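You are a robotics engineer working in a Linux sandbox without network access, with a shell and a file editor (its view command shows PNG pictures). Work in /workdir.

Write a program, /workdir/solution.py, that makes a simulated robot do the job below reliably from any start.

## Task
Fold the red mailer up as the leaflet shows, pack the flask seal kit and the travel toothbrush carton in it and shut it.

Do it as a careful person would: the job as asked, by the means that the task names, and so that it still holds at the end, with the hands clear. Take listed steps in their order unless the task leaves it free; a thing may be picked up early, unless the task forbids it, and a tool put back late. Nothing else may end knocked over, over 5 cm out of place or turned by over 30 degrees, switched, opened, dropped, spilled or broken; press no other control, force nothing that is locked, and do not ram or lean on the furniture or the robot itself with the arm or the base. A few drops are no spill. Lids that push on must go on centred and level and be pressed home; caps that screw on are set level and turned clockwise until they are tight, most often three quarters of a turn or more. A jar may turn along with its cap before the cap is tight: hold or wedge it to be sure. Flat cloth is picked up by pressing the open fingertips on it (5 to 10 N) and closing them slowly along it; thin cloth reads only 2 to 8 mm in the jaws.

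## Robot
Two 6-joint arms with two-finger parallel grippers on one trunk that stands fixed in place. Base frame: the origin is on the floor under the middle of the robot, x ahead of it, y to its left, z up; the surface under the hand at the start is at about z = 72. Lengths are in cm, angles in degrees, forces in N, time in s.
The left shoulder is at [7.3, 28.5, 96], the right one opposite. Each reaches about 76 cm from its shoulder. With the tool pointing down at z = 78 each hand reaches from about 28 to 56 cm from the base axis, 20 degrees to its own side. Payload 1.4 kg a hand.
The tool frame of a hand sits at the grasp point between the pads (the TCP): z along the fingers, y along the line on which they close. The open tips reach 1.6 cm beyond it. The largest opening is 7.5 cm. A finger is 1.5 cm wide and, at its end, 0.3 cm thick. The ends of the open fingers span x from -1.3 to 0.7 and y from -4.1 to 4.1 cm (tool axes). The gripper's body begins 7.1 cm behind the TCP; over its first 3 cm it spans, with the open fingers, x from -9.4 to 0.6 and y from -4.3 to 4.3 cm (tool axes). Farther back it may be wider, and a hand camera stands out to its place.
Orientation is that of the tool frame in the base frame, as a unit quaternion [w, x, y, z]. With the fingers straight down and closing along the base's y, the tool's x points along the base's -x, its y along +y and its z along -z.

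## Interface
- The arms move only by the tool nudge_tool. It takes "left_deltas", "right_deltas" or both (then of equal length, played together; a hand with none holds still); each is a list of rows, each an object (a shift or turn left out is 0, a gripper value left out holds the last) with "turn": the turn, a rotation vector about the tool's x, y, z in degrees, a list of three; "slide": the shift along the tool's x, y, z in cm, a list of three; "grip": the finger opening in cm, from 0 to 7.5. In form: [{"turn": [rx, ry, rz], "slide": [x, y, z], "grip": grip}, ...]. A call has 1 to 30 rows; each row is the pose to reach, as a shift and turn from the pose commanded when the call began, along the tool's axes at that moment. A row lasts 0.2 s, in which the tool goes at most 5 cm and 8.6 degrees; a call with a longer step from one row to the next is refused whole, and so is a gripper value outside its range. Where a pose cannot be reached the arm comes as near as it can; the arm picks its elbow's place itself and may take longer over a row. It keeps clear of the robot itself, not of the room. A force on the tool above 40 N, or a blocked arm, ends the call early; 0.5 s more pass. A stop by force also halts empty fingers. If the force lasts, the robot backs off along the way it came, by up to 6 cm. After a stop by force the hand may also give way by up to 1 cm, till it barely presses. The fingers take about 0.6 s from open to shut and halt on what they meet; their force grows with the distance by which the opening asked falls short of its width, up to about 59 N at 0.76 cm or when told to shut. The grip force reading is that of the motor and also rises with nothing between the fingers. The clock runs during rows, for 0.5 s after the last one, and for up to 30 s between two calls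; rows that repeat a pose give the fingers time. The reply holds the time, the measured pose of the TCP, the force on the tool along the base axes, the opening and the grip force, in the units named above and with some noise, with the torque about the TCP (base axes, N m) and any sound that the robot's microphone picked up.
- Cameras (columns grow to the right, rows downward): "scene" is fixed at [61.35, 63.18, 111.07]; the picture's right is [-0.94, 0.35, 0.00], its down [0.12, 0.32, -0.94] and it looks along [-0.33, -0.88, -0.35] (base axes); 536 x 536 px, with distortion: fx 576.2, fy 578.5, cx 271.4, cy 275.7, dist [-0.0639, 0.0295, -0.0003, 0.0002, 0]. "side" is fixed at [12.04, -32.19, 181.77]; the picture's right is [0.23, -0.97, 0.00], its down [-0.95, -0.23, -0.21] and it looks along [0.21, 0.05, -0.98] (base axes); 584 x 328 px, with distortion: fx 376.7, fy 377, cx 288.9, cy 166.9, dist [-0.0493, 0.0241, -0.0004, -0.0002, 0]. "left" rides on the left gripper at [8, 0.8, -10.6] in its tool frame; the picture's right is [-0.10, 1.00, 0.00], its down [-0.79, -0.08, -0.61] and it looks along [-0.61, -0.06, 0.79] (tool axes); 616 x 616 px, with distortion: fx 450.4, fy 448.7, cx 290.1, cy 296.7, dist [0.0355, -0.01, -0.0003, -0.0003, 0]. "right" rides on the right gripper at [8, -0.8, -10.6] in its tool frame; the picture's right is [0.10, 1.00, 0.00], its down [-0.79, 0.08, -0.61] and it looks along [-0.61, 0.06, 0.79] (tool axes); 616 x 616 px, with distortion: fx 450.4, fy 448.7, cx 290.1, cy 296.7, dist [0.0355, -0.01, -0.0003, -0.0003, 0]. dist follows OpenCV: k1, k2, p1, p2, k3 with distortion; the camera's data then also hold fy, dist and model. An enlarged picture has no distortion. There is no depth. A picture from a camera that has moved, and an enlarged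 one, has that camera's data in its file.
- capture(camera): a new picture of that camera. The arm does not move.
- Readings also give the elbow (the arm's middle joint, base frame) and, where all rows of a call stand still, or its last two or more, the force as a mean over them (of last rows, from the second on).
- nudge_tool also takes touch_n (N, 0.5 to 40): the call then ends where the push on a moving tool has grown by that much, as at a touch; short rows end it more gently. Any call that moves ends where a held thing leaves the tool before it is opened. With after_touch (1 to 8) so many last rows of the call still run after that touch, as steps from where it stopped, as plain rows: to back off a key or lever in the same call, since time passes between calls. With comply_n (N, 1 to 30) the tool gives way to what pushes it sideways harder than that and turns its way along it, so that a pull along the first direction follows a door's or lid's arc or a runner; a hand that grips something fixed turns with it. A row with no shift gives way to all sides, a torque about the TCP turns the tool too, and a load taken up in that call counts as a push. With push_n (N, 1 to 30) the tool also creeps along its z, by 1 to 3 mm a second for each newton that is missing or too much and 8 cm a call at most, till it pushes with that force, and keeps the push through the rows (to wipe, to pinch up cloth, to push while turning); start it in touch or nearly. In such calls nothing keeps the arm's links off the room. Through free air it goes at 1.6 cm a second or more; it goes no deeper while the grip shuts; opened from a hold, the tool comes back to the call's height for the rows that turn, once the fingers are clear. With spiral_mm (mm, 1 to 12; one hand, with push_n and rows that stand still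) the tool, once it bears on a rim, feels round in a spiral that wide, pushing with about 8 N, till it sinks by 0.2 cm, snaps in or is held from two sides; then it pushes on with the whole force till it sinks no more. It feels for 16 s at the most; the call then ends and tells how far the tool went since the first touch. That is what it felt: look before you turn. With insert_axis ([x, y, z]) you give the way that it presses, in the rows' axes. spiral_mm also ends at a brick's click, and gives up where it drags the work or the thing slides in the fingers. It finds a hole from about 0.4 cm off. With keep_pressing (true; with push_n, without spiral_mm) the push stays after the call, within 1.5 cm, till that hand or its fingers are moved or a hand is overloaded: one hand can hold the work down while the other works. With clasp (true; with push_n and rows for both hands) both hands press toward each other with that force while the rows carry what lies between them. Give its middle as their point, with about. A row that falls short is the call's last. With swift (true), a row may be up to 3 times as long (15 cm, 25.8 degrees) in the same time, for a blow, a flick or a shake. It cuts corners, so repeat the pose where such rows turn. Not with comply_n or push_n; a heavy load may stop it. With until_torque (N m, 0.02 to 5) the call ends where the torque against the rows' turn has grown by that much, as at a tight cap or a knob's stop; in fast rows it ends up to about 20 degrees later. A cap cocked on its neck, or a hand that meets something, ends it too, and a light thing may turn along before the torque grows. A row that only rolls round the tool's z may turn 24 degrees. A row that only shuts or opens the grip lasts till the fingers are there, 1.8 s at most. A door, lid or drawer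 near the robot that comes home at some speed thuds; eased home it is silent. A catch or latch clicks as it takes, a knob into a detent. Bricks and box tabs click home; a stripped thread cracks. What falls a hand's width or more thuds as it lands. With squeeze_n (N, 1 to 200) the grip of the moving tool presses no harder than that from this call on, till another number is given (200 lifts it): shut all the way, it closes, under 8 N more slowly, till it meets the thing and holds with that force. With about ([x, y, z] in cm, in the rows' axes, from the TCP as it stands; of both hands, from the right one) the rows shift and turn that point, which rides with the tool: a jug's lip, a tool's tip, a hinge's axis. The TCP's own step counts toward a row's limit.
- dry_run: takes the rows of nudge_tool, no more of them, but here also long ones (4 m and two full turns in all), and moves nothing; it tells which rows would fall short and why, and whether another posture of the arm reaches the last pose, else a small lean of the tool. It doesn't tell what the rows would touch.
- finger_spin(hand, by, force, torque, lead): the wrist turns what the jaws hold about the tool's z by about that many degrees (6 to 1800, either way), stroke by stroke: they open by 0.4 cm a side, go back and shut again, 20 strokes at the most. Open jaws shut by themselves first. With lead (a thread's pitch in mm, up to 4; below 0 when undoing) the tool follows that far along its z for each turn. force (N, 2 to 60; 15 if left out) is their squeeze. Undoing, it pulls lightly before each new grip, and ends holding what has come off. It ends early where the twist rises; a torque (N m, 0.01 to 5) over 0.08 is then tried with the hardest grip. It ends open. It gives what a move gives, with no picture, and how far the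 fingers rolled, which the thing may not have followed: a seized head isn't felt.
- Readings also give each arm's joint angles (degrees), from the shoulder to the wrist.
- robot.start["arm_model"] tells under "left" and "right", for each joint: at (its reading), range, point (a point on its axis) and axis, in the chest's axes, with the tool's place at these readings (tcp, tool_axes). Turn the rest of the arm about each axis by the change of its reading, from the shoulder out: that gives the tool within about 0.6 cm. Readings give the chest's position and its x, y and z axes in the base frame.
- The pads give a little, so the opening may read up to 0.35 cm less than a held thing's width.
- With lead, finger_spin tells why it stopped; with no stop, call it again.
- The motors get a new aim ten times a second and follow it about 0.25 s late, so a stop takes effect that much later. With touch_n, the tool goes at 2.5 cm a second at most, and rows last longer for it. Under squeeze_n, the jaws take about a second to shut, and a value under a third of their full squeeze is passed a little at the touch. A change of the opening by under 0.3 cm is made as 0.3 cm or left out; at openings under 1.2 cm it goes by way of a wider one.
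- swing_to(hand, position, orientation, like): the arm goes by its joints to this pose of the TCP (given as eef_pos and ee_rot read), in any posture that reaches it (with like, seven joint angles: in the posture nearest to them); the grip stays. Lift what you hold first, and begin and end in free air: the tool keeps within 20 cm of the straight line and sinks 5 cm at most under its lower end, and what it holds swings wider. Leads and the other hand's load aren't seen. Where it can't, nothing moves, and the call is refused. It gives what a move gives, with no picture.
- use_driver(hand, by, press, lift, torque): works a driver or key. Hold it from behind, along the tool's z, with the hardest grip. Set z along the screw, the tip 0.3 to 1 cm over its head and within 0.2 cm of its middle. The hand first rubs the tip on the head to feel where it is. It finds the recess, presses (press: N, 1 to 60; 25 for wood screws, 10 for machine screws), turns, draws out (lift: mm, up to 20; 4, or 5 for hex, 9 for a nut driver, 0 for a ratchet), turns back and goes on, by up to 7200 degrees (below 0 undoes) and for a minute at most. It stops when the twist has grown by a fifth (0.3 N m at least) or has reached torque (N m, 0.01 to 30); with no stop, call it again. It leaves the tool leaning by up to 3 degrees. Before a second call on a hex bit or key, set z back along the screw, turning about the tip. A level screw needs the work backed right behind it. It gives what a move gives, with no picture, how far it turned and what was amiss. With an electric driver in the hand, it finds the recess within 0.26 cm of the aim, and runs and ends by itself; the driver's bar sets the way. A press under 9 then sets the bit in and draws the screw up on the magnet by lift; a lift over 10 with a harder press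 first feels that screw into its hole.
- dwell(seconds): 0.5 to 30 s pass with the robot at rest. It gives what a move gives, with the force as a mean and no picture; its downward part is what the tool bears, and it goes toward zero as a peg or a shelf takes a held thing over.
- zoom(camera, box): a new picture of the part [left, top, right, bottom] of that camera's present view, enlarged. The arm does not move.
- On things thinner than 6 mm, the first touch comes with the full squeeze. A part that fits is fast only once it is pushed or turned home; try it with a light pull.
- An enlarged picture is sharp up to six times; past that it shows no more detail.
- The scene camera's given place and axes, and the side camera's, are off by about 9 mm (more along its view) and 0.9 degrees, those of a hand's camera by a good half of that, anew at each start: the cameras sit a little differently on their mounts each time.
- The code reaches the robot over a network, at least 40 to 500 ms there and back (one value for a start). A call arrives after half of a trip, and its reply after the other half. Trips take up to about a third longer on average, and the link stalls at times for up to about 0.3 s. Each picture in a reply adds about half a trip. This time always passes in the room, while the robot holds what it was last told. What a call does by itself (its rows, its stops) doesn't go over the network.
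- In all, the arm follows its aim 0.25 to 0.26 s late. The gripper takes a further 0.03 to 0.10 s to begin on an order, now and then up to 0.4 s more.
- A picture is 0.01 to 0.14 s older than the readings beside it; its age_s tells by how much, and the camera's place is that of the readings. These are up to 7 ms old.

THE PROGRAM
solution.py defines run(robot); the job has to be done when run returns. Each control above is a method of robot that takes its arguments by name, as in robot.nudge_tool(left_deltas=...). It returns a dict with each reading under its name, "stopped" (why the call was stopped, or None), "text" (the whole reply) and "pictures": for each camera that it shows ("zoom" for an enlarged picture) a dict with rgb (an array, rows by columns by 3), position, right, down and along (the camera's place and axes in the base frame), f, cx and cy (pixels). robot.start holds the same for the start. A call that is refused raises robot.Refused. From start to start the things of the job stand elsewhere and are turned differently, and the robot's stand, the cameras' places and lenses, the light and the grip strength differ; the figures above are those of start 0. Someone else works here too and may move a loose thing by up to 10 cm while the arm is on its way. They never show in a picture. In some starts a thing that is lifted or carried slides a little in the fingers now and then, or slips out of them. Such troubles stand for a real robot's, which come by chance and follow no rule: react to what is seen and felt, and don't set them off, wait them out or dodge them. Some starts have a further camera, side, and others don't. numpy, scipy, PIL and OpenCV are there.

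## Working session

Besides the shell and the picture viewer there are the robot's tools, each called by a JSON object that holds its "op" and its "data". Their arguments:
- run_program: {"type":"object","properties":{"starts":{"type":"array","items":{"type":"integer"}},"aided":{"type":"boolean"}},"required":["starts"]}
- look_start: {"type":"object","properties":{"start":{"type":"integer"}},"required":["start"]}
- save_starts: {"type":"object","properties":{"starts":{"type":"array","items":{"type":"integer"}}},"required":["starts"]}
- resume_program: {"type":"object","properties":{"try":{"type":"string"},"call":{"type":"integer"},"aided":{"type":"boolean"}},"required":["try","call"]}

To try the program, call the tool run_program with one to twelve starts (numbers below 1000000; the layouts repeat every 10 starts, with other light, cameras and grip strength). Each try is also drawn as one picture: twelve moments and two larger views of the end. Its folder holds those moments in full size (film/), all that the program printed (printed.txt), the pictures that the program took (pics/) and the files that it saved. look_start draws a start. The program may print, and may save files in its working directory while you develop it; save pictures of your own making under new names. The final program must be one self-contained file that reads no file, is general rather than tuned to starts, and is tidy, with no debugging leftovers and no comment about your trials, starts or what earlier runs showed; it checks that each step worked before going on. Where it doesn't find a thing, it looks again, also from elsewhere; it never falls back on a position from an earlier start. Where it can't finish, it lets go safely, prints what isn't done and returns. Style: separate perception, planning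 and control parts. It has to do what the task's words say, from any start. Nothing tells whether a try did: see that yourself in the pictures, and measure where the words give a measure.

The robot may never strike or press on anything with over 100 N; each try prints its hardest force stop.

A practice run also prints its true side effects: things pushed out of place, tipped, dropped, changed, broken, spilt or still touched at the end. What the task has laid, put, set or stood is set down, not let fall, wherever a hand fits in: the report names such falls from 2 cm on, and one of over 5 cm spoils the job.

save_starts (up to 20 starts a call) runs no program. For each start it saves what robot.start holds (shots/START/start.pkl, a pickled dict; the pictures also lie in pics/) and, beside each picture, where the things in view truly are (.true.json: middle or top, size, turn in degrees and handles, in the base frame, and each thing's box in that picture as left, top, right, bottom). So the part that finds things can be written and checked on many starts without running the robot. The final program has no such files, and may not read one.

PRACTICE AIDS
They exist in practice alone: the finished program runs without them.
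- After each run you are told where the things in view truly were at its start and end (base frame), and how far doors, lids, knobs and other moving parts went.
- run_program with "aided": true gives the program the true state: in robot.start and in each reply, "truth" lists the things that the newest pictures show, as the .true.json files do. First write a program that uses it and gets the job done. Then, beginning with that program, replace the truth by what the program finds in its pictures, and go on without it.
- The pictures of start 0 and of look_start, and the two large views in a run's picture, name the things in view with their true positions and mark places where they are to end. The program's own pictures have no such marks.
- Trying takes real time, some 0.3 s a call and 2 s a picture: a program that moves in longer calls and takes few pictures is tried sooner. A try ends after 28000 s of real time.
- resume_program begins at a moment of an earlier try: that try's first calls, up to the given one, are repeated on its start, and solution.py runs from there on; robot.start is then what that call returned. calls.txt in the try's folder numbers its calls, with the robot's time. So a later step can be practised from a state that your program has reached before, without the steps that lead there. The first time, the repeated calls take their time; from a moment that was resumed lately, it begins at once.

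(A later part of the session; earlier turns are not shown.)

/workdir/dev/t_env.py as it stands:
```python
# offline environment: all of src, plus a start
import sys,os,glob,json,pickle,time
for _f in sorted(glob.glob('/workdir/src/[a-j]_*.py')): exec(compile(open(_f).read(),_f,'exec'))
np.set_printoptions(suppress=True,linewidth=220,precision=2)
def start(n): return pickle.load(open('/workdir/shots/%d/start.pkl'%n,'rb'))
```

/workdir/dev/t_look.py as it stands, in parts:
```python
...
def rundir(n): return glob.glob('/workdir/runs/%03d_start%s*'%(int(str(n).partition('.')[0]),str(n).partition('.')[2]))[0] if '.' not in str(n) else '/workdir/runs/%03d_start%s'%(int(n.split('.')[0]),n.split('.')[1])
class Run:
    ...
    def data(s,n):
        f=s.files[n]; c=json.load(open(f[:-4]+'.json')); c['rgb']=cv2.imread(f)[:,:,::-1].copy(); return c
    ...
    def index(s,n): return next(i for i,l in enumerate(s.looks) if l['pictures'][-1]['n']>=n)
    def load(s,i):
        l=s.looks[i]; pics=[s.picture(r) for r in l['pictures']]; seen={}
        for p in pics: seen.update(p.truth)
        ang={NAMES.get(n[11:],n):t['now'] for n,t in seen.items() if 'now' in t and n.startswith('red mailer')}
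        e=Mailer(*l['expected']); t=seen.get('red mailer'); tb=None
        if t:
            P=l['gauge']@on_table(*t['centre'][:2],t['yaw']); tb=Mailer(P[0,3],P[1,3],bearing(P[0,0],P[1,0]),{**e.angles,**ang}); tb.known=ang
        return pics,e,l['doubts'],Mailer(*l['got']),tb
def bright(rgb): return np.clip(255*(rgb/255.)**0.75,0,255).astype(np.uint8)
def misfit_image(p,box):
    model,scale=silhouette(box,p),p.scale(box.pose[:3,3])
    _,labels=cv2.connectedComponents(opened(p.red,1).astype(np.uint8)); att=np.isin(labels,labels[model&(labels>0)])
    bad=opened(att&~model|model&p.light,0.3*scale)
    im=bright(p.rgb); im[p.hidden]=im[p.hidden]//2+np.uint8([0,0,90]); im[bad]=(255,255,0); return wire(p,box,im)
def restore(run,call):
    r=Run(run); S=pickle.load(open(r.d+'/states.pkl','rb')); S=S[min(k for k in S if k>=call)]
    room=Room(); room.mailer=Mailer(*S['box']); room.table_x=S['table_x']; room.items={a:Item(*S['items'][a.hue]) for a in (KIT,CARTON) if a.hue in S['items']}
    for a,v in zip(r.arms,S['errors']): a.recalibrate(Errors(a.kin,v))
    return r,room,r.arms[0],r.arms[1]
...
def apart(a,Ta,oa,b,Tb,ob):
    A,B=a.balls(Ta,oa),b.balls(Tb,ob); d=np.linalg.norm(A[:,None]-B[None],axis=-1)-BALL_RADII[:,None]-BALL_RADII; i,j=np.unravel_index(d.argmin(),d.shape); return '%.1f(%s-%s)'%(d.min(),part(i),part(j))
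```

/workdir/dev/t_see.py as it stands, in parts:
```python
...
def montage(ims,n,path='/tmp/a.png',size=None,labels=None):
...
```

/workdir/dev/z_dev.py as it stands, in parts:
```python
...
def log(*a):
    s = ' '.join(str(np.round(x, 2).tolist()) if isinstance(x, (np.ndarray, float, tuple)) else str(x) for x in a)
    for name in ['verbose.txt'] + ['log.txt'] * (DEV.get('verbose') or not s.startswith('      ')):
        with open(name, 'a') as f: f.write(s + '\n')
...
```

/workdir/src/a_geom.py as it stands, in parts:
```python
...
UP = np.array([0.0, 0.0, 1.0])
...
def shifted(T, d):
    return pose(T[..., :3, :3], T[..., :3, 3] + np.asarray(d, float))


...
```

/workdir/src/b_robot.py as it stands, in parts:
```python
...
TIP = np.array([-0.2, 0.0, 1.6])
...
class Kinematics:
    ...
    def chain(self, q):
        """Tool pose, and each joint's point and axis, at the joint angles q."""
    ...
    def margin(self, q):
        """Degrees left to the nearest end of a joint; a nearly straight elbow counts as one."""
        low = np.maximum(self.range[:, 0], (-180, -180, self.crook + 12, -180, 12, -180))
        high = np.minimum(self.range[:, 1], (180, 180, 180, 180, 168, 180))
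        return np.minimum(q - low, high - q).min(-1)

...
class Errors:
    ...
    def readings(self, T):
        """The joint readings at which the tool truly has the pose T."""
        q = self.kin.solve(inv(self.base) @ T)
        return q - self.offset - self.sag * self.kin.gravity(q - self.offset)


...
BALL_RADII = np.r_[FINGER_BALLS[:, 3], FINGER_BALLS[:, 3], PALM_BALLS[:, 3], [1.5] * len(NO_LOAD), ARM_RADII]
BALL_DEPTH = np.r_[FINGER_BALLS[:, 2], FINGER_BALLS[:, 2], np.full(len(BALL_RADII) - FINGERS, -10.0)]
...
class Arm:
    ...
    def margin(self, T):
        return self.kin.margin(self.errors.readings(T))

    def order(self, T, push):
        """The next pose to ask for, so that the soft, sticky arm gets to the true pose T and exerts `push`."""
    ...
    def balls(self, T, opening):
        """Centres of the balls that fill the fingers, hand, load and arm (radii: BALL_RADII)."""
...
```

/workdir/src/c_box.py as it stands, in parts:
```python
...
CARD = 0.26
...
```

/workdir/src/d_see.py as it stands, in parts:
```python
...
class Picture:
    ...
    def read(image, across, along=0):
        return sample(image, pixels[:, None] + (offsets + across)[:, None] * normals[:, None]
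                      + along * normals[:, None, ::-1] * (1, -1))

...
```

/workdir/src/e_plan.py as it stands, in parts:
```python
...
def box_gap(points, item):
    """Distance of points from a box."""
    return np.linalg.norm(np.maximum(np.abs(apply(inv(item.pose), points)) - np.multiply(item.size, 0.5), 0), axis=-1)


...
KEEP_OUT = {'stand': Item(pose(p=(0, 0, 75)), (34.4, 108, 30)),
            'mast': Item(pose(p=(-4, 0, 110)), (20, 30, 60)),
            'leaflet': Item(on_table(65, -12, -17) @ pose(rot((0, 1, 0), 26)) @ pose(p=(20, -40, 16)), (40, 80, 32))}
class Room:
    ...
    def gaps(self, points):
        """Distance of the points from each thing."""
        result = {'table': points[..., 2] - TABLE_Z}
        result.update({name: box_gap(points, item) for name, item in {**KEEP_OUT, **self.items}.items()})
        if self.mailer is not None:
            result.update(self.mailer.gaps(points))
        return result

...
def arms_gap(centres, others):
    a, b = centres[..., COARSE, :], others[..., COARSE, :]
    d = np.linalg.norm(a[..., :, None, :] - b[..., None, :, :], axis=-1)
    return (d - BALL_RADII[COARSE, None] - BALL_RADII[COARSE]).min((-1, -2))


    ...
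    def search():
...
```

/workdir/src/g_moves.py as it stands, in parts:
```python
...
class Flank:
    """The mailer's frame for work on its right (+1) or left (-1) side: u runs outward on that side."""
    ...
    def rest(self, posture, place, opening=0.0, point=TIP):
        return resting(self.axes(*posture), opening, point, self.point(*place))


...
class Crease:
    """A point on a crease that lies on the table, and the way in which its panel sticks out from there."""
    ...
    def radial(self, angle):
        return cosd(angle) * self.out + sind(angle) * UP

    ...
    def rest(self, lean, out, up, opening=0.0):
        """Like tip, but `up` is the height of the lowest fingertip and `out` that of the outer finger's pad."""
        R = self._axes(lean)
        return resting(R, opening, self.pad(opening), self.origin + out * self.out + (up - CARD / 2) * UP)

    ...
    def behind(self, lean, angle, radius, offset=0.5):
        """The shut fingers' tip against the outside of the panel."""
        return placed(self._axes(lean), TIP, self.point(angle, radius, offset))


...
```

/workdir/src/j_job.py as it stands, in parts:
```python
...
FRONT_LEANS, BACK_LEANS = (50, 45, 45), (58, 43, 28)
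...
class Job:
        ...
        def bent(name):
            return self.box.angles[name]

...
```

```bash
cd /workdir; cat dev/t_look.py dev/vl.py dev/rl.py; ls runs/084_start12 runs/084_start12/pics | head -30
```

```text
# replay of looks: L = looks(run); pics, expected, truebox = L.load(i)
exec(open('/workdir/dev/t_see.py').read())
NAMES = {'front wall':'front','back wall':'back','lid':'lid','tuck flap':'flap'}
for _s,_l in (('left','L'),('right','R')):
    for _a,_b in (('front ear','front_ear'),('back ear','back_ear'),('outer wall','outer'),('wall top','top'),('inner wall','inner'),('lid wing','wing')): NAMES[_s+' '+_a]=_b+_l
def short(n): return n.replace('front_ear','fe').replace('back_ear','be').replace('outer','o').replace('inner','i').replace('top','t').replace('wing','w')
def rundir(n): return glob.glob('/workdir/runs/%03d_start%s*'%(int(str(n).partition('.')[0]),str(n).partition('.')[2]))[0] if '.' not in str(n) else '/workdir/runs/%03d_start%s'%(int(n.split('.')[0]),n.split('.')[1])
class Run:
    def __init__(s,n):
        s.n=n; s.d=rundir(n); s.start=pickle.load(open(s.d+'/start.pkl','rb'))
        s.looks=pickle.load(open(s.d+'/looks.pkl','rb')) if os.path.exists(s.d+'/looks.pkl') else []
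        caps=[int(l.split()[0]) for l in open(s.d+'/calls.txt') if l.split()[-1] in('capture','zoom')]
        fs=[f for f in sorted(glob.glob(s.d+'/pics/*.png'),key=lambda f:int(os.path.basename(f).split('_')[0])) if not os.path.basename(f).startswith('000')]
        s.files=dict(zip(caps[::-1],fs[::-1])); s.arms=[Arm('left',s.start),Arm('right',s.start)]
    def data(s,n):
        f=s.files[n]; c=json.load(open(f[:-4]+'.json')); c['rgb']=cv2.imread(f)[:,:,::-1].copy(); return c
    def picture(s,r):
        for a,(name,v,P,o) in zip(s.arms,r['arms']): a.errors=Errors(a.kin,v); a.pose=P; a.opening=o
        d=s.data(r['n']); p=Picture(d,s.arms,r['camera']); p.rgb=d['rgb']; p.truth=r['truth']; p.n=r['n']; return p
    def index(s,n): return next(i for i,l in enumerate(s.looks) if l['pictures'][-1]['n']>=n)
    def load(s,i):
        l=s.looks[i]; pics=[s.picture(r) for r in l['pictures']]; seen={}
        for p in pics: seen.update(p.truth)
        ang={NAMES.get(n[11:],n):t['now'] for n,t in seen.items() if 'now' in t and n.startswith('red mailer')}
        e=Mailer(*l['expected']); t=seen.get('red mailer'); tb=None
        if t:
            P=l['gauge']@on_table(*t['centre'][:2],t['yaw']); tb=Mailer(P[0,3],P[1,3],bearing(P[0,0],P[1,0]),{**e.angles,**ang}); tb.known=ang
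        return pics,e,l['doubts'],Mailer(*l['got']),tb
def bright(rgb): return np.clip(255*(rgb/255.)**0.75,0,255).astype(np.uint8)
def misfit_image(p,box):
    model,scale=silhouette(box,p),p.scale(box.pose[:3,3])
    _,labels=cv2.connectedComponents(opened(p.red,1).astype(np.uint8)); att=np.isin(labels,labels[model&(labels>0)])
    bad=opened(att&~model|model&p.light,0.3*scale)
    im=bright(p.rgb); im[p.hidden]=im[p.hidden]//2+np.uint8([0,0,90]); im[bad]=(255,255,0); return wire(p,box,im)
def restore(run,call):
    r=Run(run); S=pickle.load(open(r.d+'/states.pkl','rb')); S=S[min(k for k in S if k>=call)]
    room=Room(); room.mailer=Mailer(*S['box']); room.table_x=S['table_x']; room.items={a:Item(*S['items'][a.hue]) for a in (KIT,CARTON) if a.hue in S['items']}
    for a,v in zip(r.arms,S['errors']): a.recalibrate(Errors(a.kin,v))
    return r,room,r.arms[0],r.arms[1]
def put(arm,T,opening=None):
    arm.pose=arm.aim=T; arm.q=arm.wanted=arm.errors.readings(T)
    if opening is not None: arm.opening=opening
def part(i): return 'f%.0f'%(1.6-BALL_DEPTH[i]) if i<FINGERS else ('cam' if FINGERS+20<=i<FINGERS+26 else 'palm' if i<FINGERS+20 else 'load' if i<FINGERS+31 else 'arm%d'%(i-FINGERS-31))
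def near(room,arm,T,op,n=3,skip=0):
    C=arm.balls(T,op); far=np.flatnonzero(BALL_DEPTH<1.6-skip); G={k:(g-BALL_RADII)[far] for k,g in room.gaps(C).items()}
    return 'm%.0f '%arm.margin(T)+' '.join('%s:%.1f(%s)'%(k,g,part(far[i])) for g,k,i in sorted((g.min(),k,g.argmin()) for k,g in G.items())[:n])
def apart(a,Ta,oa,b,Tb,ob):
    A,B=a.balls(Ta,oa),b.balls(Tb,ob); d=np.linalg.norm(A[:,None]-B[None],axis=-1)-BALL_RADII[:,None]-BALL_RADII; i,j=np.unravel_index(d.argmin(),d.shape); return '%.1f(%s-%s)'%(d.min(),part(i),part(j))
exec(open('/workdir/dev/t_look.py').read())
# vl.py run size call...
r=Run(sys.argv[1]); ims=[];lab=[]
for n in sys.argv[3:]:
    pics,e,d,got,tb=r.load(r.index(int(n)))
    ims+=[misfit_image(p,got) for p in pics]; lab+=[p.n for p in pics]
sz=int(sys.argv[2]); montage(ims,min(len(ims),max(2,1600//sz)),size=(sz,sz),labels=lab)
exec(open('/workdir/dev/t_look.py').read())
# re-run the looks of runs: rl.py run[:call,call] ...
for arg in sys.argv[1:]:
    n,_,calls=arg.partition(':'); r=Run(n)
    for i in ([r.index(int(c)) for c in calls.split(',')] if calls else range(len(r.looks))):
        pics,e,d,got,tb=r.load(i); t0=time.time(); box,v=track_mailer(e,pics,d); dt=time.time()-t0
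        m=np.concatenate([np.abs(match_edges(box,p,3).distances)<2.5 for p in pics]); mf=np.sum([misfit(box,p) for p in pics],0)
        D=inv(tb.pose)@box.pose if tb else np.eye(4)
        print(n,pics[-1].n,r.looks[i]['caller'][:11],'err(%.2f %.2f %.1f)'%(D[0,3],D[1,3],bearing(D[0,0],D[1,0])),'ok' if v.sound else 'BAD','%d/%d'%(m.sum(),len(m)),'bare%.0f stray%.0f'%tuple(mf),'%.1fs'%dt,' '.join('%s=%.0f/%.0f'%(short(k),box.angles[k],tb.known[k]) for k in PANELS if tb and k in tb.known and (k in d or abs(box.angles[k]-tb.known[k])>3.5)))
runs/084_start12:
calls.txt
film
film.png
log.txt
looks.pkl
pics
printed.txt
solution.py
start.pkl
states.pkl
verbose.txt

runs/084_start12/pics:
000_left.json
000_left.png
000_right.json
000_right.png
000_scene.json
000_scene.png
000_side.json
000_side.png
007_left.json
007_left.png
010_left.json
010_left.png
012_left.json
012_left.png
016_left.json
016_left.png
```

```bash
cd /workdir; cat > /tmp/v1.py <<'E'
exec(open('/workdir/dev/t_look.py').read())
ims=[];lab=[]
for run,n in (('84.12',470),('84.17',426),('84.10',468),('84.14',410)):
    r=Run(run); d=r.data(n); ims.append(bright(d['rgb'])); lab.append(run)
r=Run('84.13'); pics,e,d,got,tb=r.load(r.index(459)); ims+=[misfit_image(p,got) for p in pics]; lab+=['13a','13b']
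montage(ims,3,size=(520,520),labels=lab)
E
python3 /tmp/v1.py; grep -n "def montage" -A10 dev/t_see.py dev/*.py | head -20; python3 dev/rl.py 84.13:436,459 84.14:480 84.19:469 84.11:170,174 84.16:193 84.18:188
```

```text
dev/t_see.py:2:def montage(ims,n,path='/tmp/a.png',size=None,labels=None):
dev/t_see.py-3-    h=max(i.shape[0] for i in ims); w=max(i.shape[1] for i in ims)
dev/t_see.py-4-    if size: w,h=size
dev/t_see.py-5-    out=[]
dev/t_see.py-6-    for k,i in enumerate(ims):
dev/t_see.py-7-        s=min(w/i.shape[1],h/i.shape[0]); i=cv2.resize(i,None,fx=s,fy=s,interpolation=cv2.INTER_AREA if s<1 else cv2.INTER_CUBIC)
dev/t_see.py-8-        o=np.zeros((h,w,3),np.uint8); o[:i.shape[0],:i.shape[1]]=i[:h,:w]
dev/t_see.py-9-        cv2.putText(o,str(labels[k] if labels else k),(4,18),0,.6,(255,255,0),2); out.append(o)
dev/t_see.py-10-    while len(out)%n: out.append(out[0]*0)
dev/t_see.py-11-    cv2.imwrite(path,np.vstack([np.hstack(out[i:i+n]) for i in range(0,len(out),n)])[:,:,::-1])
dev/t_see.py-12-def classes(p,rgb):
--
dev/t_see.py:2:def montage(ims,n,path='/tmp/a.png',size=None,labels=None):
dev/t_see.py-3-    h=max(i.shape[0] for i in ims); w=max(i.shape[1] for i in ims)
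dev/t_see.py-4-    if size: w,h=size
dev/t_see.py-5-    out=[]
dev/t_see.py-6-    for k,i in enumerate(ims):
dev/t_see.py-7-        s=min(w/i.shape[1],h/i.shape[0]); i=cv2.resize(i,None,fx=s,fy=s,interpolation=cv2.INTER_AREA if s<1 else cv2.INTER_CUBIC)
dev/t_see.py-8-        o=np.zeros((h,w,3),np.uint8); o[:i.shape[0],:i.shape[1]]=i[:h,:w]
dev/t_see.py-9-        cv2.putText(o,str(labels[k] if labels else k),(4,18),0,.6,(255,255,0),2); out.append(o)
84.13 459  err(-0.01 -0.02 -0.4) BAD 417/461 bare8 stray0 0.6s tR=92/86 iR=87/94 tL=93/86 iL=87/94
84.13 459  err(-0.01 -0.02 -0.4) BAD 417/461 bare8 stray0 0.5s tR=92/86 iR=87/94 tL=93/86 iL=87/94
84.14 480  err(0.18 0.09 0.3) BAD 419/461 bare7 stray0 0.5s tR=92/85 iR=87/94 tL=92/85 iL=87/94
84.19 469  err(0.12 -0.08 -0.9) BAD 396/432 bare7 stray0 0.5s tR=92/86 iR=87/94 tL=92/86 iL=87/94
84.11 170  err(-0.21 0.00 -0.5) BAD 368/478 bare69 stray32 2.2s front=77/77 back=83/77 feR=-2/0 feL=-3/0
84.11 174  err(-0.04 0.01 -0.6) BAD 247/388 bare18 stray0 2.2s front=77/77 feR=-0/0 feL=-8/0
84.16 193  err(-0.66 -0.04 -2.4) BAD 205/443 bare74 stray22 2.2s front=70/70 back=81/76 feR=-18/0 feL=-2/0
84.18 188  err(-0.12 0.01 0.3) BAD 290/392 bare75 stray25 2.2s front=66/65 back=82/76 feR=-3/0 feL=1/0
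```

View /tmp/a.png

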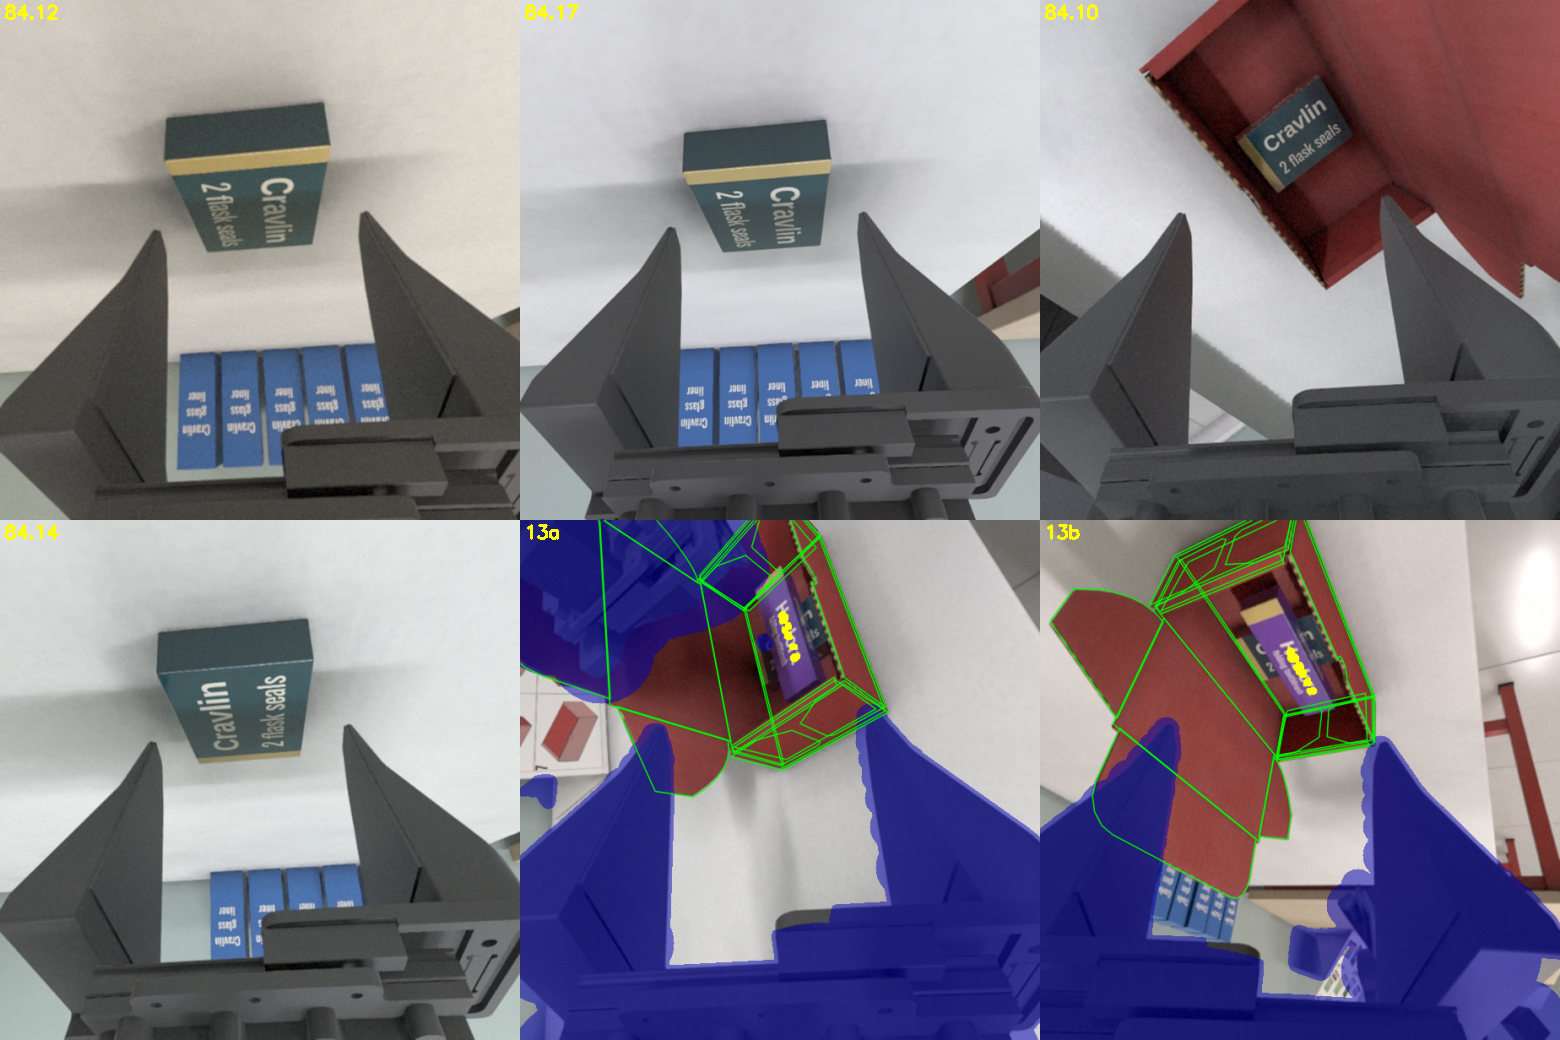

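```bash
cd /workdir; for s in 11 16 18; do echo "--- $s"; grep -A14 "== _raise_front" runs/084_start$s/verbose.txt | cut -c1-260 | head -24; done; for s in 10 12 13 14 15 17 19; do grep -A3 "== _raise_front" runs/084_start$s/log.txt | grep "^#" | head -1 | cut -c1-100; done; sed -n 1,211p src/b_robot.py | grep -v "^$" | sed -n 1,200p
```

```text
--- 11
== _raise_front [] 0 call 143 t 385.2
      147 r at [5.6, 2.6, 0.8] aim [5.5, 2.6, 1.2] F [0, 0, 1] o 0.0
      148 r at [5.5, 2.6, 1.2] aim [5.4, 2.6, 1.4] F [0, 1, 0] o 0.0
      149 r at [6.1, 2.8, 0.3] aim [5.4, 2.6, 0.8] F [2, 2, 22] o 0.0
#151 _raise_front box 43.6 8.6 178 err(-0.2 -0.4 -0)   
      153 l at [2.8, -12.4, 0.7] aim [2.7, -12.4, 0.7] F [0, -1, -1] o 0.0
      154 l at [2.8, -10.0, 0.5] aim [2.7, -10.0, 0.6] F [-4, -2, -2] o 0.0
      155 l at [3.0, -1.8, 4.0] aim [2.7, -1.8, 4.2] F [1, -3, 4] o 0.0
>> 156 _raise_front left hand out of reach, approached as far as the arm can: row 3 (row 3: the arm would meet the other arm; short by 0.5 cm and 1.0 degrees)
TROUBLE the move ended early: out of reach sweep:1670 move:1072 play:2209 play:1065
      157 l at [3.0, -1.4, 3.7] aim [3.0, -1.5, 3.7] F [-1, -3, 3] o 0.0
      158 r at [6.1, 3.1, 0.3] aim [6.1, 3.1, 0.3] F [1, 0, 22] o 0.0
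      159 l at [3.0, -1.4, 3.7] aim [3.0, -1.5, 3.7] F [-1, -2, 3] o 0.0
      160 l at [3.0, -1.4, 3.7] aim [3.0, -1.5, 3.7] F [-1, -2, 3] o 0.0
      161 l at [3.7, -5.3, 8.5] aim [3.0, -5.7, 9.4] F [-1, 1, -2] o 0.0
--- 16
== _raise_front [] 0 call 164 t 424.6
      168 r at [5.7, 2.6, 1.1] aim [5.5, 2.6, 1.2] F [0, 2, 1] o 0.0
      169 r at [5.5, 2.7, 1.1] aim [5.3, 2.6, 1.3] F [2, 2, 1] o 0.0
      170 r at [5.4, 2.4, 1.2] aim [5.3, 2.5, 1.3] F [1, 2, 1] o 0.0
      171 r at [5.8, 2.7, 0.3] aim [5.3, 2.5, 0.7] F [1, 1, 23] o 0.0
#173 _raise_front box 43.8 8.0 176 err(-0.0 -0.1 -0)   
      175 l at [2.9, -12.3, 0.6] aim [2.7, -12.4, 0.7] F [0, 0, 1] o 0.0
      176 l at [2.6, -12.5, 0.7] aim [2.5, -12.6, 0.7] F [3, 2, 1] o 0.0
      177 l at [2.7, -9.9, 0.7] aim [2.5, -10.1, 0.6] F [-2, -1, -1] o 0.0
>> 178 _raise_front left hand out of reach, approached as far as the arm can: row 13 (row 13: the arm would meet the other arm; short by 0.5 cm and 0.0 degrees)
TROUBLE the move ended early: out of reach sweep:1670 move:1072 play:2209 play:1065
      179 l at [3.0, -2.5, 3.9] aim [3.0, -2.6, 3.9] F [2, -4, 3] o 0.0
      180 r at [5.9, 2.8, 0.3] aim [5.9, 2.8, 0.3] F [1, -1, 22] o 0.0
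      181 l at [3.0, -2.5, 3.9] aim [3.0, -2.6, 3.9] F [1, -4, 2] o 0.0
      182 l at [3.0, -2.5, 3.9] aim [3.0, -2.6, 3.9] F [1, -3, 2] o 0.0
--- 18
== _raise_front [] 0 call 162 t 436.4
      166 r at [5.5, 2.7, 1.1] aim [5.5, 2.6, 1.2] F [2, 3, 2] o 0.0
      167 r at [5.9, 3.1, 0.4] aim [5.5, 2.6, 0.6] F [1, 0, 24] o 0.0
#169 _raise_front box 43.1 9.3 -180 err(-0.1 -0.1 1)   
      171 l at [2.8, -12.1, 0.7] aim [2.7, -12.4, 0.7] F [-1, -1, 1] o 0.0
      172 l at [2.7, -12.6, 0.7] aim [2.6, -12.7, 0.7] F [0, 1, 1] o 0.0
      173 l at [2.8, -10.1, 0.5] aim [2.6, -10.2, 0.6] F [0, 0, 0] o 0.0
>> 174 _raise_front left hand out of reach, approached as far as the arm can: row 12 (row 12: the arm would meet the other arm; short by 0.3 cm and 0.0 degrees)
TROUBLE the move ended early: out of reach sweep:1670 move:1072 play:2209 play:1065
      175 l at [2.9, -3.0, 4.7] aim [2.9, -3.0, 4.7] F [-1, -4, 2] o 0.0
      176 r at [6.0, 3.2, 0.4] aim [6.0, 3.2, 0.4] F [1, 0, 23] o 0.0
      177 l at [2.9, -2.9, 4.7] aim [2.9, -3.0, 4.7] F [0, -3, 3] o 0.0
      178 l at [2.9, -2.9, 4.7] aim [2.9, -3.0, 4.7] F [0, -3, 2] o 0.0
      179 l at [3.1, -6.4, 10.1] aim [2.9, -7.1, 10.5] F [-2, 1, -3] o 0.0
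      180 r at [6.0, 3.2, 0.4] aim [6.0, 3.2, 0.4] F [1, 0, 23] o 0.0
#199 _raise_front box 43.2 9.1 179 err(-0.0 -0.2 -0)   
#189 _raise_front box 43.2 9.0 179 err(0.2 -0.1 1)   
#177 _raise_front box 43.1 9.0 179 err(-0.0 -0.1 -0)   
#187 _raise_front box 42.8 8.5 176 err(0.1 0.2 1)   
#175 _raise_front box 42.8 9.6 178 err(-0.1 -0.1 -0)   
#181 _raise_front box 43.4 8.7 -179 err(0.2 0.0 0)   
#186 _raise_front box 43.0 8.1 176 err(0.1 0.1 -1)   
# ===========================================================================
# The robot: kinematics, the errors of its readings, and its bulk
# ===========================================================================
TIP = np.array([-0.2, 0.0, 1.6])
FULL_OPEN = 7.5
JOINT_STIFFNESS = np.array([80.0, 80.0, 80.0, 13.0, 12.0, 13.0])
JOINT_STICTION = np.array([0.17, 0.42, 0.28, 0.25, 0.28, 0.22])
class Kinematics:
    """One arm: shoulder yaw, three pitches, wrist yaw and roll, from the robot's own description."""
    def __init__(self, model, chest):
        keep = [0, 1, 3, 4, 5, 6]
        self.at = np.array(model['at'], float)[keep]
        self.range = np.array(model['range'], float)[keep]
        self.point = np.array(model['point'], float)[keep] + chest
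        self.axis = unit(np.array(model['axis'], float)[keep])
        self.tool = pose(nearest_rotation(np.transpose(model['tool_axes'])), np.add(model['tcp'], chest))
        T, p, axes = self.chain([0, 0, 90, 0, 90, 0])
        centre = np.array([p[4, 0], p[0, 1], p[5, 2]])
        self.sense = np.sign(axes[0, 2])
        self.wrist = apply(inv(T), centre) * (1, 0, 1)
        self.shoulder = (p[1, 0] - p[0, 0], p[1, 2])
        self.links = (p[2, 2] - p[1, 2], np.linalg.norm(p[3] - p[2]), centre[0] - p[3, 0])
        self.crook = bearing(p[3, 0] - p[2, 0], p[3, 2] - p[2, 2])
    def chain(self, q):
        """Tool pose, and each joint's point and axis, at the joint angles q."""
        q = np.asarray(q, float)
        T = pose(p=np.zeros(q.shape[:-1] + (3,)))
        points, axes = [], []
        for i in range(6):
            points.append(apply(T, self.point[i]))
            axes.append(T[..., :3, :3] @ self.axis[i])
            T = T @ turn_about(self.point[i], self.axis[i], q[..., i] - self.at[i])
        return T @ self.tool, np.stack(points, -2), np.stack(axes, -2)
    def solve(self, T):
        """Joint angles for a tool pose; beyond the arm's length the elbow comes out of its range."""
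        upper, fore, last = self.links
        d = apply(T, self.wrist) - self.point[0]
        yaw = bearing(d[..., 0], d[..., 1])
        R = rot(UP, -yaw) @ T[..., :3, :3]
        x, z = R[..., 0], R[..., 2]
        pitch = bearing(z[..., 0], -z[..., 2])
        out = np.hypot(d[..., 0], d[..., 1]) - self.shoulder[0] - last * cosd(pitch)
        up = d[..., 2] + self.point[0, 2] - self.shoulder[1] + last * sind(pitch)
        c = (out ** 2 + up ** 2 - upper ** 2 - fore ** 2) / (2 * upper * fore)
        bend = np.degrees(np.arccos(np.clip(c, -1, 1)))
        shoulder = 90 - bearing(out, up) - bearing(upper + fore * cosd(bend), fore * sind(bend))
        elbow = bend + self.crook - 100 * np.maximum(c - 1, 0)
        x0 = np.stack([-sind(pitch), 0 * pitch, -cosd(pitch)], -1)
        roll = bearing((x * x0).sum(-1), (x * np.cross(z, x0)).sum(-1))
        swing = np.degrees(np.arcsin(np.clip(-z[..., 1], -1, 1)))
        return np.stack([self.sense * yaw, shoulder, elbow, wrap(pitch - shoulder - elbow + 90),
                         90 + self.sense * swing, self.sense * roll], -1)
    def margin(self, q):
        """Degrees left to the nearest end of a joint; a nearly straight elbow counts as one."""
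        low = np.maximum(self.range[:, 0], (-180, -180, self.crook + 12, -180, 12, -180))
        high = np.minimum(self.range[:, 1], (180, 180, 180, 180, 168, 180))
        return np.minimum(q - low, high - q).min(-1)
    def gravity(self, q):
        """Rough torque of the arm's own weight on each joint (N m)."""
        T, points, axes = self.chain(q)
        torque = np.zeros(np.shape(q))
        for mass, centre, joint in ((1.5, points[..., 1:3, :].mean(-2), 1), (1.0, points[..., 2:4, :].mean(-2), 2),
                                    (0.4, points[..., 4, :], 3), (1.0, apply(T, (-4.3, 0, -10)), 5)):
            moment = (np.cross(centre[..., None, :] - points, -0.0981 * mass * UP) * axes).sum(-1)
            torque[..., :joint + 1] += moment[..., :joint + 1]
        return torque
class Errors:
    """How an arm truly lies against its readings: joint offsets, sag, its base and its camera's mount."""
    SPREAD = np.array([1.0, 1.0, 1.0, 3.5, 2.0, 2.0] + [0.35, 0.35, 0.7] + [0.5] * 3
                      + [0.01, 0.1, 0.1, 0.3, 0.3, 0.3] + [0.8] * 3 + [1.5, 0.4, 0.4])
    def __init__(self, kin, values=None):
        self.kin = kin
        self.values = np.zeros(24) if values is None else np.asarray(values, float)
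        v = self.values
        self.offset, self.sag = v[:6], v[12:18]
        self.mount = pose(from_rotvec(v[9:12]), v[6:9])
        R = from_rotvec(v[18:21])
        self.base = pose(R, v[21:24] + kin.point[0] - R @ kin.point[0])
    def true_joints(self, q):
        return q + self.offset + self.sag * self.kin.gravity(q)
    def true_pose(self, q):
        return self.base @ self.kin.chain(self.true_joints(q))[0]
    def readings(self, T):
        """The joint readings at which the tool truly has the pose T."""
        q = self.kin.solve(inv(self.base) @ T)
        return q - self.offset - self.sag * self.kin.gravity(q - self.offset)
def _finger_balls():
    """Balls [x, y, z, radius] that fill a finger whose pad lies in the plane y = 0."""
    balls = []
    for z, back, thick in ((1.38, -0.9, 0.3), (0.9, -1.3, 0.4), (0.3, -1.8, 0.55), (-0.4, -2.3, 0.75),
                           (-1.3, -3.0, 1.05), (-2.4, -4.0, 1.5), (-3.7, -5.7, 2.1), (-5.6, -9.4, 2.7)):
        r = max(thick / 2, 0.2)
        count = max(2, math.ceil((0.55 - back - 2 * r) / (1.8 * r)) + 1)
        balls += [(x, thick / 2, z, r) for x in np.linspace(back + r, 0.55 - r, count)]
    return np.array(balls)
def _palm_balls():
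    balls = [(x, y, -8.5, 1.5) for x in (-8.0, -5.6, -3.2, -0.8) for y in (-2.9, -1.0, 1.0, 2.9)]
    balls += [(-4.3, 0, z, 3.1) for z in (-11.5, -14.0, -16.5, -19.0)]
    balls += [(x, 0.15 * x, -11.5, 1.0) for x in (0.0, 1.6, 3.2, 4.8, 6.4)]
    return np.array(balls + [(8.6, 1.3, -11.2, 1.9)])
FINGER_BALLS, PALM_BALLS = _finger_balls(), _palm_balls()
FINGERS = 2 * len(FINGER_BALLS)
NO_LOAD = np.tile((-4.3, 0.0, -12.0), (5, 1))
ARM_RADII = [4.2, 4.5, 5.5, 5.2, 4.6, 4.2, 4.0, 3.8, 3.8, 3.2, 3.2, 3.0]
BALL_RADII = np.r_[FINGER_BALLS[:, 3], FINGER_BALLS[:, 3], PALM_BALLS[:, 3], [1.5] * len(NO_LOAD), ARM_RADII]
BALL_DEPTH = np.r_[FINGER_BALLS[:, 2], FINGER_BALLS[:, 2], np.full(len(BALL_RADII) - FINGERS, -10.0)]
def finger_centres(opening):
    finger = FINGER_BALLS[:, :3] + np.multiply.outer(opening, (0, 0.5, 0))[..., None, :]
    return np.concatenate([finger, finger * (1, -1, 1)], -2)
def resting(R, opening, point, target):
    """The pose with axes R that has `point` over the target and its lowest fingertip at the target's height."""
    T = placed(R, point, target)
    lowest = (apply(T, finger_centres(opening))[:, 2] - BALL_RADII[:FINGERS]).min()
    return shifted(T, (target[2] - lowest) * UP)
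def camera_pose(picture):
    return pose(nearest_rotation(np.column_stack([picture[axis] for axis in ('right', 'down', 'along')])),
                picture['position'])
class Arm:
    """What is known of one arm: where it is, and what it was last told."""
    def __init__(self, name, start):
        self.name = name
        self.side = 1 if name == 'left' else -1
        self.kin = Kinematics(start['arm_model'][name], np.array(start['chest position'], float))
        self.errors = Errors(self.kin)
        self.load = NO_LOAD
        self.read(start)
        self.forget_aim()
        self.mount = inv(self.raw) @ camera_pose(start['pictures'][name])
    def read(self, reply):
        w, x, y, z = reply[self.name + '_ee_rot']
        self.raw = pose(Rotation.from_quat((x, y, z, w)).as_matrix(), reply[self.name + '_eef_pos'])
        self.q = self.kin.solve(self.raw)
        self.pose = self.errors.true_pose(self.q)
        self.force = np.array(reply.get(self.name + '_mean force', reply[self.name + '_wrist_force']))
        self.opening = reply[self.name + '_grip_width']
        self.squeeze = reply[self.name + '_finger_force']
    def forget_aim(self):
        self.sent, self.aim = self.raw, self.pose
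        self.push, self.point, self.grip = np.zeros(3), TIP, self.opening
        self.wanted, self.lead = self.q, np.zeros(6)
    def recalibrate(self, errors):
        self.errors = errors
        self.pose, self.aim = errors.true_pose(self.q), errors.true_pose(self.wanted)
    def miss(self):
        """How far the working point is from where it should be."""
        return np.linalg.norm(apply(self.aim, self.point) - apply(self.pose, self.point))
    def camera(self, T):
        return T @ self.mount @ self.errors.mount
    def margin(self, T):
        return self.kin.margin(self.errors.readings(T))
    def order(self, T, push):
        """The next pose to ask for, so that the soft, sticky arm gets to the true pose T and exerts `push`."""
        q = self.errors.readings(T)
        self.lead = np.clip(self.lead + 2.5 * (q - self.wanted), -JOINT_STICTION, JOINT_STICTION)
        self.wanted = q
        _, points, axes = self.kin.chain(q + self.errors.offset)
        torque = np.cross(axes, apply(T, self.point) - points) @ push / 100
        q = q + self.lead + np.degrees(torque / JOINT_STIFFNESS)
        return self.kin.chain(np.clip(q, self.kin.range[:, 0] + 1, self.kin.range[:, 1] - 1))[0]
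    def balls(self, T, opening):
        """Centres of the balls that fill the fingers, hand, load and arm (radii: BALL_RADII)."""
        _, points, _ = self.kin.chain(self.kin.solve(T))
        shoulder, elbow, pitch = (points[..., joint, :] for joint in (1, 2, 3))
        centre = apply(T, self.kin.wrist)
        out = unit(points[..., 4, :] - centre)
        arm = [shoulder + s * (elbow - shoulder) for s in (0.6, 0.8)]
        arm += [elbow + s * (pitch - elbow) for s in np.linspace(0, 1, 7)]
        arm += [centre + 5 * out, centre + 8 * out, (pitch + centre + 7 * out) / 2]
        fingers = apply(T, finger_centres(np.broadcast_to(opening, T.shape[:-2])))
        palm = apply(T, np.concatenate([PALM_BALLS[:, :3] * (1, self.side, 1), self.load]))
        return np.concatenate([fingers, palm, np.stack(arm, -2)], -2)
```

```bash
cd /workdir; cat > /tmp/f1.py <<'E'
exec(open('/workdir/dev/t_look.py').read())
import re
def setup(run):
    txt=open(rundir(run)+'/log.txt').read(); call=int(re.search(r'== _raise_front \[\] 0 call (\d+)',txt).group(1))
    return restore(run,call)
def raw(arm,T): return arm.kin.chain(arm.errors.readings(T))[0]
if __name__=='__main__':
  for s in (11,16,18,10,12,13,14,15,17,19):
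    r,room,L,R=setup('84.%d'%s); fl=Flank(room.mailer,1)
    H=fl.rest((30,-8,0),(5.9,2.9,CARD)); cr=Crease(fl,(2.7,-5.15),(0,-1),0); out=[]
    for a in (90,110,125,135,148):
        T=cr.behind(np.interp(a,(45,110,150),FRONT_LEANS),a,5.2)
        L.point=R.point=TIP; L.wanted=L.errors.readings(T); R.wanted=R.errors.readings(H)
        O=L.order(T,(4.5 if a<140 else 13)*cr.radial(a+90)); OH=R.order(H,-22*UP)
        out.append('%d: %s raw %s ord %s|%s'%(a,apart(L,T,0,R,H,0),apart(L,raw(L,T),0,R,raw(R,H),0).split('(')[0],apart(L,O,0,R,raw(R,H),0).split('(')[0],apart(L,O,0,R,OH,0)))
    print(s,'  '.join(out[1::1]))
E
python3 /tmp/f1.py; grep -h "would meet" runs/0[6-8]*/log.txt | cut -c1-200 | head -20
```

```text
11 110: 3.1(palm-arm10) raw 3.0 ord 2.1|1.8(f7-arm10)  125: 3.0(f7-palm) raw 2.1 ord 1.4|1.6(f7-arm10)  135: 2.6(f7-palm) raw 1.4 ord 0.8|1.4(palm-arm10)  148: 1.9(palm-palm) raw 0.7 ord 0.9|0.5(cam-arm10)
16 110: 3.1(palm-arm10) raw 2.7 ord 2.4|1.5(f5-arm10)  125: 3.0(f7-palm) raw 2.5 ord 2.0|1.2(f7-arm10)  135: 2.6(f7-palm) raw 2.1 ord 1.5|1.0(palm-arm10)  148: 1.9(palm-palm) raw 1.3 ord 1.3|-0.1(palm-arm10)
18 110: 3.1(palm-arm10) raw 2.0 ord 1.7|0.7(f5-arm10)  125: 3.0(f7-palm) raw 2.1 ord 1.8|0.4(f7-arm10)  135: 2.6(f7-palm) raw 1.8 ord 1.4|0.4(f7-arm10)  148: 1.9(palm-palm) raw 1.0 ord 1.0|-0.9(palm-arm10)
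10 110: 3.1(palm-arm10) raw 2.7 ord 2.2|1.6(f4-arm10)  125: 3.0(f7-palm) raw 2.5 ord 2.4|1.4(f5-arm10)  135: 2.6(f7-palm) raw 2.5 ord 2.4|1.4(f7-arm10)  148: 1.9(palm-palm) raw 2.3 ord 2.2|0.5(palm-arm10)
12 110: 3.1(palm-arm10) raw 3.2 ord 2.9|2.0(f5-arm10)  125: 3.0(f7-palm) raw 2.9 ord 2.5|2.0(f7-arm10)  135: 2.6(f7-palm) raw 2.6 ord 2.0|1.9(f7-arm10)  148: 1.9(palm-palm) raw 1.9 ord 1.7|1.0(palm-arm10)
13 110: 3.1(palm-arm10) raw 3.4 ord 2.6|2.5(f5-arm10)  125: 3.0(f7-palm) raw 2.6 ord 2.2|2.3(f7-arm10)  135: 2.6(f7-palm) raw 2.3 ord 1.7|2.1(cam-arm10)  148: 1.9(palm-palm) raw 1.5 ord 1.4|1.2(palm-arm10)
14 110: 3.1(palm-arm10) raw 4.1 ord 3.2|3.5(cam-arm10)  125: 3.0(f7-palm) raw 3.6 ord 3.1|2.3(cam-arm10)  135: 2.6(f7-palm) raw 3.2 ord 2.7|1.6(cam-arm10)  148: 1.9(palm-palm) raw 2.8 ord 2.5|1.1(cam-arm10)
15 110: 3.1(palm-arm10) raw 4.0 ord 3.0|2.6(f5-arm10)  125: 3.0(f7-palm) raw 3.1 ord 2.4|2.3(f7-arm10)  135: 2.6(f7-palm) raw 2.4 ord 1.9|2.0(palm-arm10)  148: 1.9(palm-palm) raw 1.7 ord 1.9|1.2(palm-arm10)
17 110: 3.1(palm-arm10) raw 3.0 ord 2.6|1.9(f5-arm10)  125: 3.0(f7-palm) raw 2.8 ord 2.4|1.8(f7-arm10)  135: 2.6(f7-palm) raw 2.4 ord 2.0|1.7(f7-arm10)  148: 1.9(palm-palm) raw 1.8 ord 1.6|0.7(palm-arm10)
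19 110: 3.1(palm-arm10) raw 3.6 ord 2.7|2.4(cam-arm10)  125: 3.0(f7-palm) raw 2.8 ord 2.2|1.3(cam-arm10)  135: 2.6(f7-palm) raw 2.3 ord 1.9|0.7(cam-arm10)  148: 1.9(palm-palm) raw 1.9 ord 1.5|0.8(cam-arm10)
>> 96 _drag left hand out of reach, approached as far as the arm can: row 4 (row 4: the arm would meet the other arm; short by 0.7 cm and 0.0 degrees)
>> 96 _drag right hand out of reach, approached as far as the arm can: row 4 (row 4: the arm would meet the other arm; short by 1.4 cm and 0.0 degrees)
>> 197 _raise_front right hand out of reach, approached as far as the arm can: row 12 (row 12: the arm would meet the robot's body; short by 1.8 cm and 0.0 degrees)
>> 199  right hand out of reach, approached as far as the arm can: row 1 (row 1: the arm would meet the robot's body; short by 1.4 cm and 1.0 degrees)
>> 104 _drag right hand out of reach, approached as far as the arm can: row 3 (row 3: the arm would meet the other arm; short by 1.8 cm and 0.0 degrees)
>> 112  right hand out of reach, approached as far as the arm can: row 3 (row 3: the arm would meet the other arm; short by 0.4 cm and 0.0 degrees)
>> 156 _raise_front left hand out of reach, approached as far as the arm can: row 3 (row 3: the arm would meet the other arm; short by 0.5 cm and 1.0 degrees)
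>> 178 _raise_front left hand out of reach, approached as far as the arm can: row 13 (row 13: the arm would meet the other arm; short by 0.5 cm and 0.0 degrees)
>> 174 _raise_front left hand out of reach, approached as far as the arm can: row 12 (row 12: the arm would meet the other arm; short by 0.3 cm and 0.0 degrees)
```

```bash
cd /workdir; cat > /tmp/f2.py <<'E'
__name__='x'
exec(open('/tmp/f1.py').read())
S=[setup('84.%d'%s) for s in (11,16,18,19)]
def order(arm,T,push):
    arm.point=TIP; arm.wanted=arm.errors.readings(T); arm.lead=np.zeros(6); return arm.order(T,push)
def ev(p,verbose=False):
    lu,lv,cam,hu,hv,wu,tilt,wcam,l110,l150=p; res=[]
    for r,room,L,R in S:
        box=room.mailer; fl=Flank(box,1); H=fl.rest((lu,lv,cam),(hu+0.3,hv+0.2,CARD)); OH=order(R,H,-22*UP); cr=Crease(fl,(wu,-5.15),(0,-1),wcam,tilt)
        A=(100,125,148); T=np.array([cr.behind(np.interp(a,(45,110,150),(50,l110,l150)),a,5.2) for a in A]); O=np.array([order(L,t,(4.5 if a<140 else 13)*cr.radial(a+90)) for a,t in zip(A,T)])
        BH,BO=R.balls(H,0.0),R.balls(OH,0.0)
        g=min(arms_gap(L.balls(T,0.0),BH).min(),arms_gap(L.balls(O,0.0),BO).min()+0.5)
        G=box.bent(front=148).gaps(BH); far=BALL_DEPTH<0.5
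        lid=min((G[k]-BALL_RADII)[far].min() for k in G if k!='base')
        zone=min((box_gap(B,KEEP_OUT[k])-BALL_RADII).min() for B in (BH,BO) for k in ('stand','mast'))
        sc=np.array([cr.rest(50,8.5,2),cr.rest(50,4.8,0.4)])
        m=min(R.margin(H),R.margin(shifted(H,2.5*UP)),L.margin(T).min(),L.margin(sc).min())
        Gw=box.gaps(L.balls(T[-1],0.0)); wl=min((Gw[k]-BALL_RADII).min() for k in ('lid','flap','back','wingR','wingL'))
        res.append((g,lid,zone,m,wl))
    res=np.min(res,0)
    if verbose: print(np.round(p,1).tolist(),'gap %.1f lid %.1f zone %.1f margin %.0f wlid %.1f'%tuple(res))
    g,lid,zone,m,wl=res
    return min(g,5)+4*min(lid-0.5,0)+2*min(zone-1,0)+0.3*min(m-10,0)+min(wl-1,0)-0.35*max(abs(hu-wu)-2.8,0)-0.02*abs(tilt)-0.02*abs(wcam%180 if wcam%180<90 else 180-wcam%180)-0.03*(abs(l110-45)+abs(l150-45))
p0=np.array([30,-8,0,5.5,2.6,2.7,0,0,45,45.]); ev(p0,1)
lo=np.array([-45,-30,-180,-7,1.7,2.4,-20,-30,40,40]); hi=np.array([50,20,180,8,3.4,6.5,20,30,60,60])
rng=np.random.default_rng(int(sys.argv[1]))
for trial in range(3):
    best=p0.copy()
    if trial or int(sys.argv[1]):
        c=[p0+np.r_[(rng.uniform(lo,hi)-p0)[:5],np.zeros(5)] for _ in range(150)]; best=max(c,key=ev)
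    b=ev(best)
    for it in range(700):
        q=np.clip(best+rng.normal(size=10)*(hi-lo)*0.08*(rng.random(10)<0.4)*(1-it/800),lo,hi); v=ev(q)
        if v>b: best,b=q,v
    print('%.2f'%b,end=' '); ev(best,1)
E
export OMP_NUM_THREADS=1; (python3 /tmp/f2.py 1 > /tmp/o1.txt &); time python3 /tmp/f2.py 0; sleep 10; cat /tmp/o1.txt
```

```text
[30.0, -8.0, 0.0, 5.5, 2.6, 2.7, 0.0, 0.0, 45.0, 45.0] gap -0.5 lid -0.1 zone 0.2 margin 28 wlid 6.1
0.34 [29.1, -8.5, 7.1, 5.2, 2.3, 2.4, -15.5, -9.3, 42.8, 47.5] gap 1.6 lid 0.3 zone 1.0 margin 10 wlid 6.0
-1.00 [50.0, 1.9, 38.4, 3.6, 1.9, 2.4, -0.1, -0.1, 45.0, 48.4] gap 2.0 lid -0.2 zone 1.0 margin 28 wlid 6.1
1.56 [30.9, 14.3, 84.4, 8.0, 1.8, 3.3, -1.3, -3.7, 48.2, 46.6] gap 5.0 lid -0.1 zone 1.1 margin 28 wlid 6.1
[30.0, -8.0, 0.0, 5.5, 2.6, 2.7, 0.0, 0.0, 45.0, 45.0] gap -0.5 lid -0.1 zone 0.2 margin 28 wlid 6.1
2.46 [32.9, 6.7, 87.9, 8.0, 3.1, 3.7, -0.5, -6.0, 47.5, 54.6] gap 5.0 lid 0.1 zone 1.0 margin 23 wlid 6.1
1.22 [45.8, 1.3, 55.7, 5.9, 2.6, 2.4, -15.2, -2.3, 48.0, 45.6] gap 4.1 lid -0.1 zone 1.0 margin 10 wlid 6.0
1.96 [33.6, 8.6, 87.6, 7.7, 2.9, 3.5, -10.3, -1.0, 44.7, 49.5] gap 5.0 lid 0.0 zone 0.9 margin 22 wlid 6.1
real	1m38.802s
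user	1m35.417s
sys	0m2.814s
```

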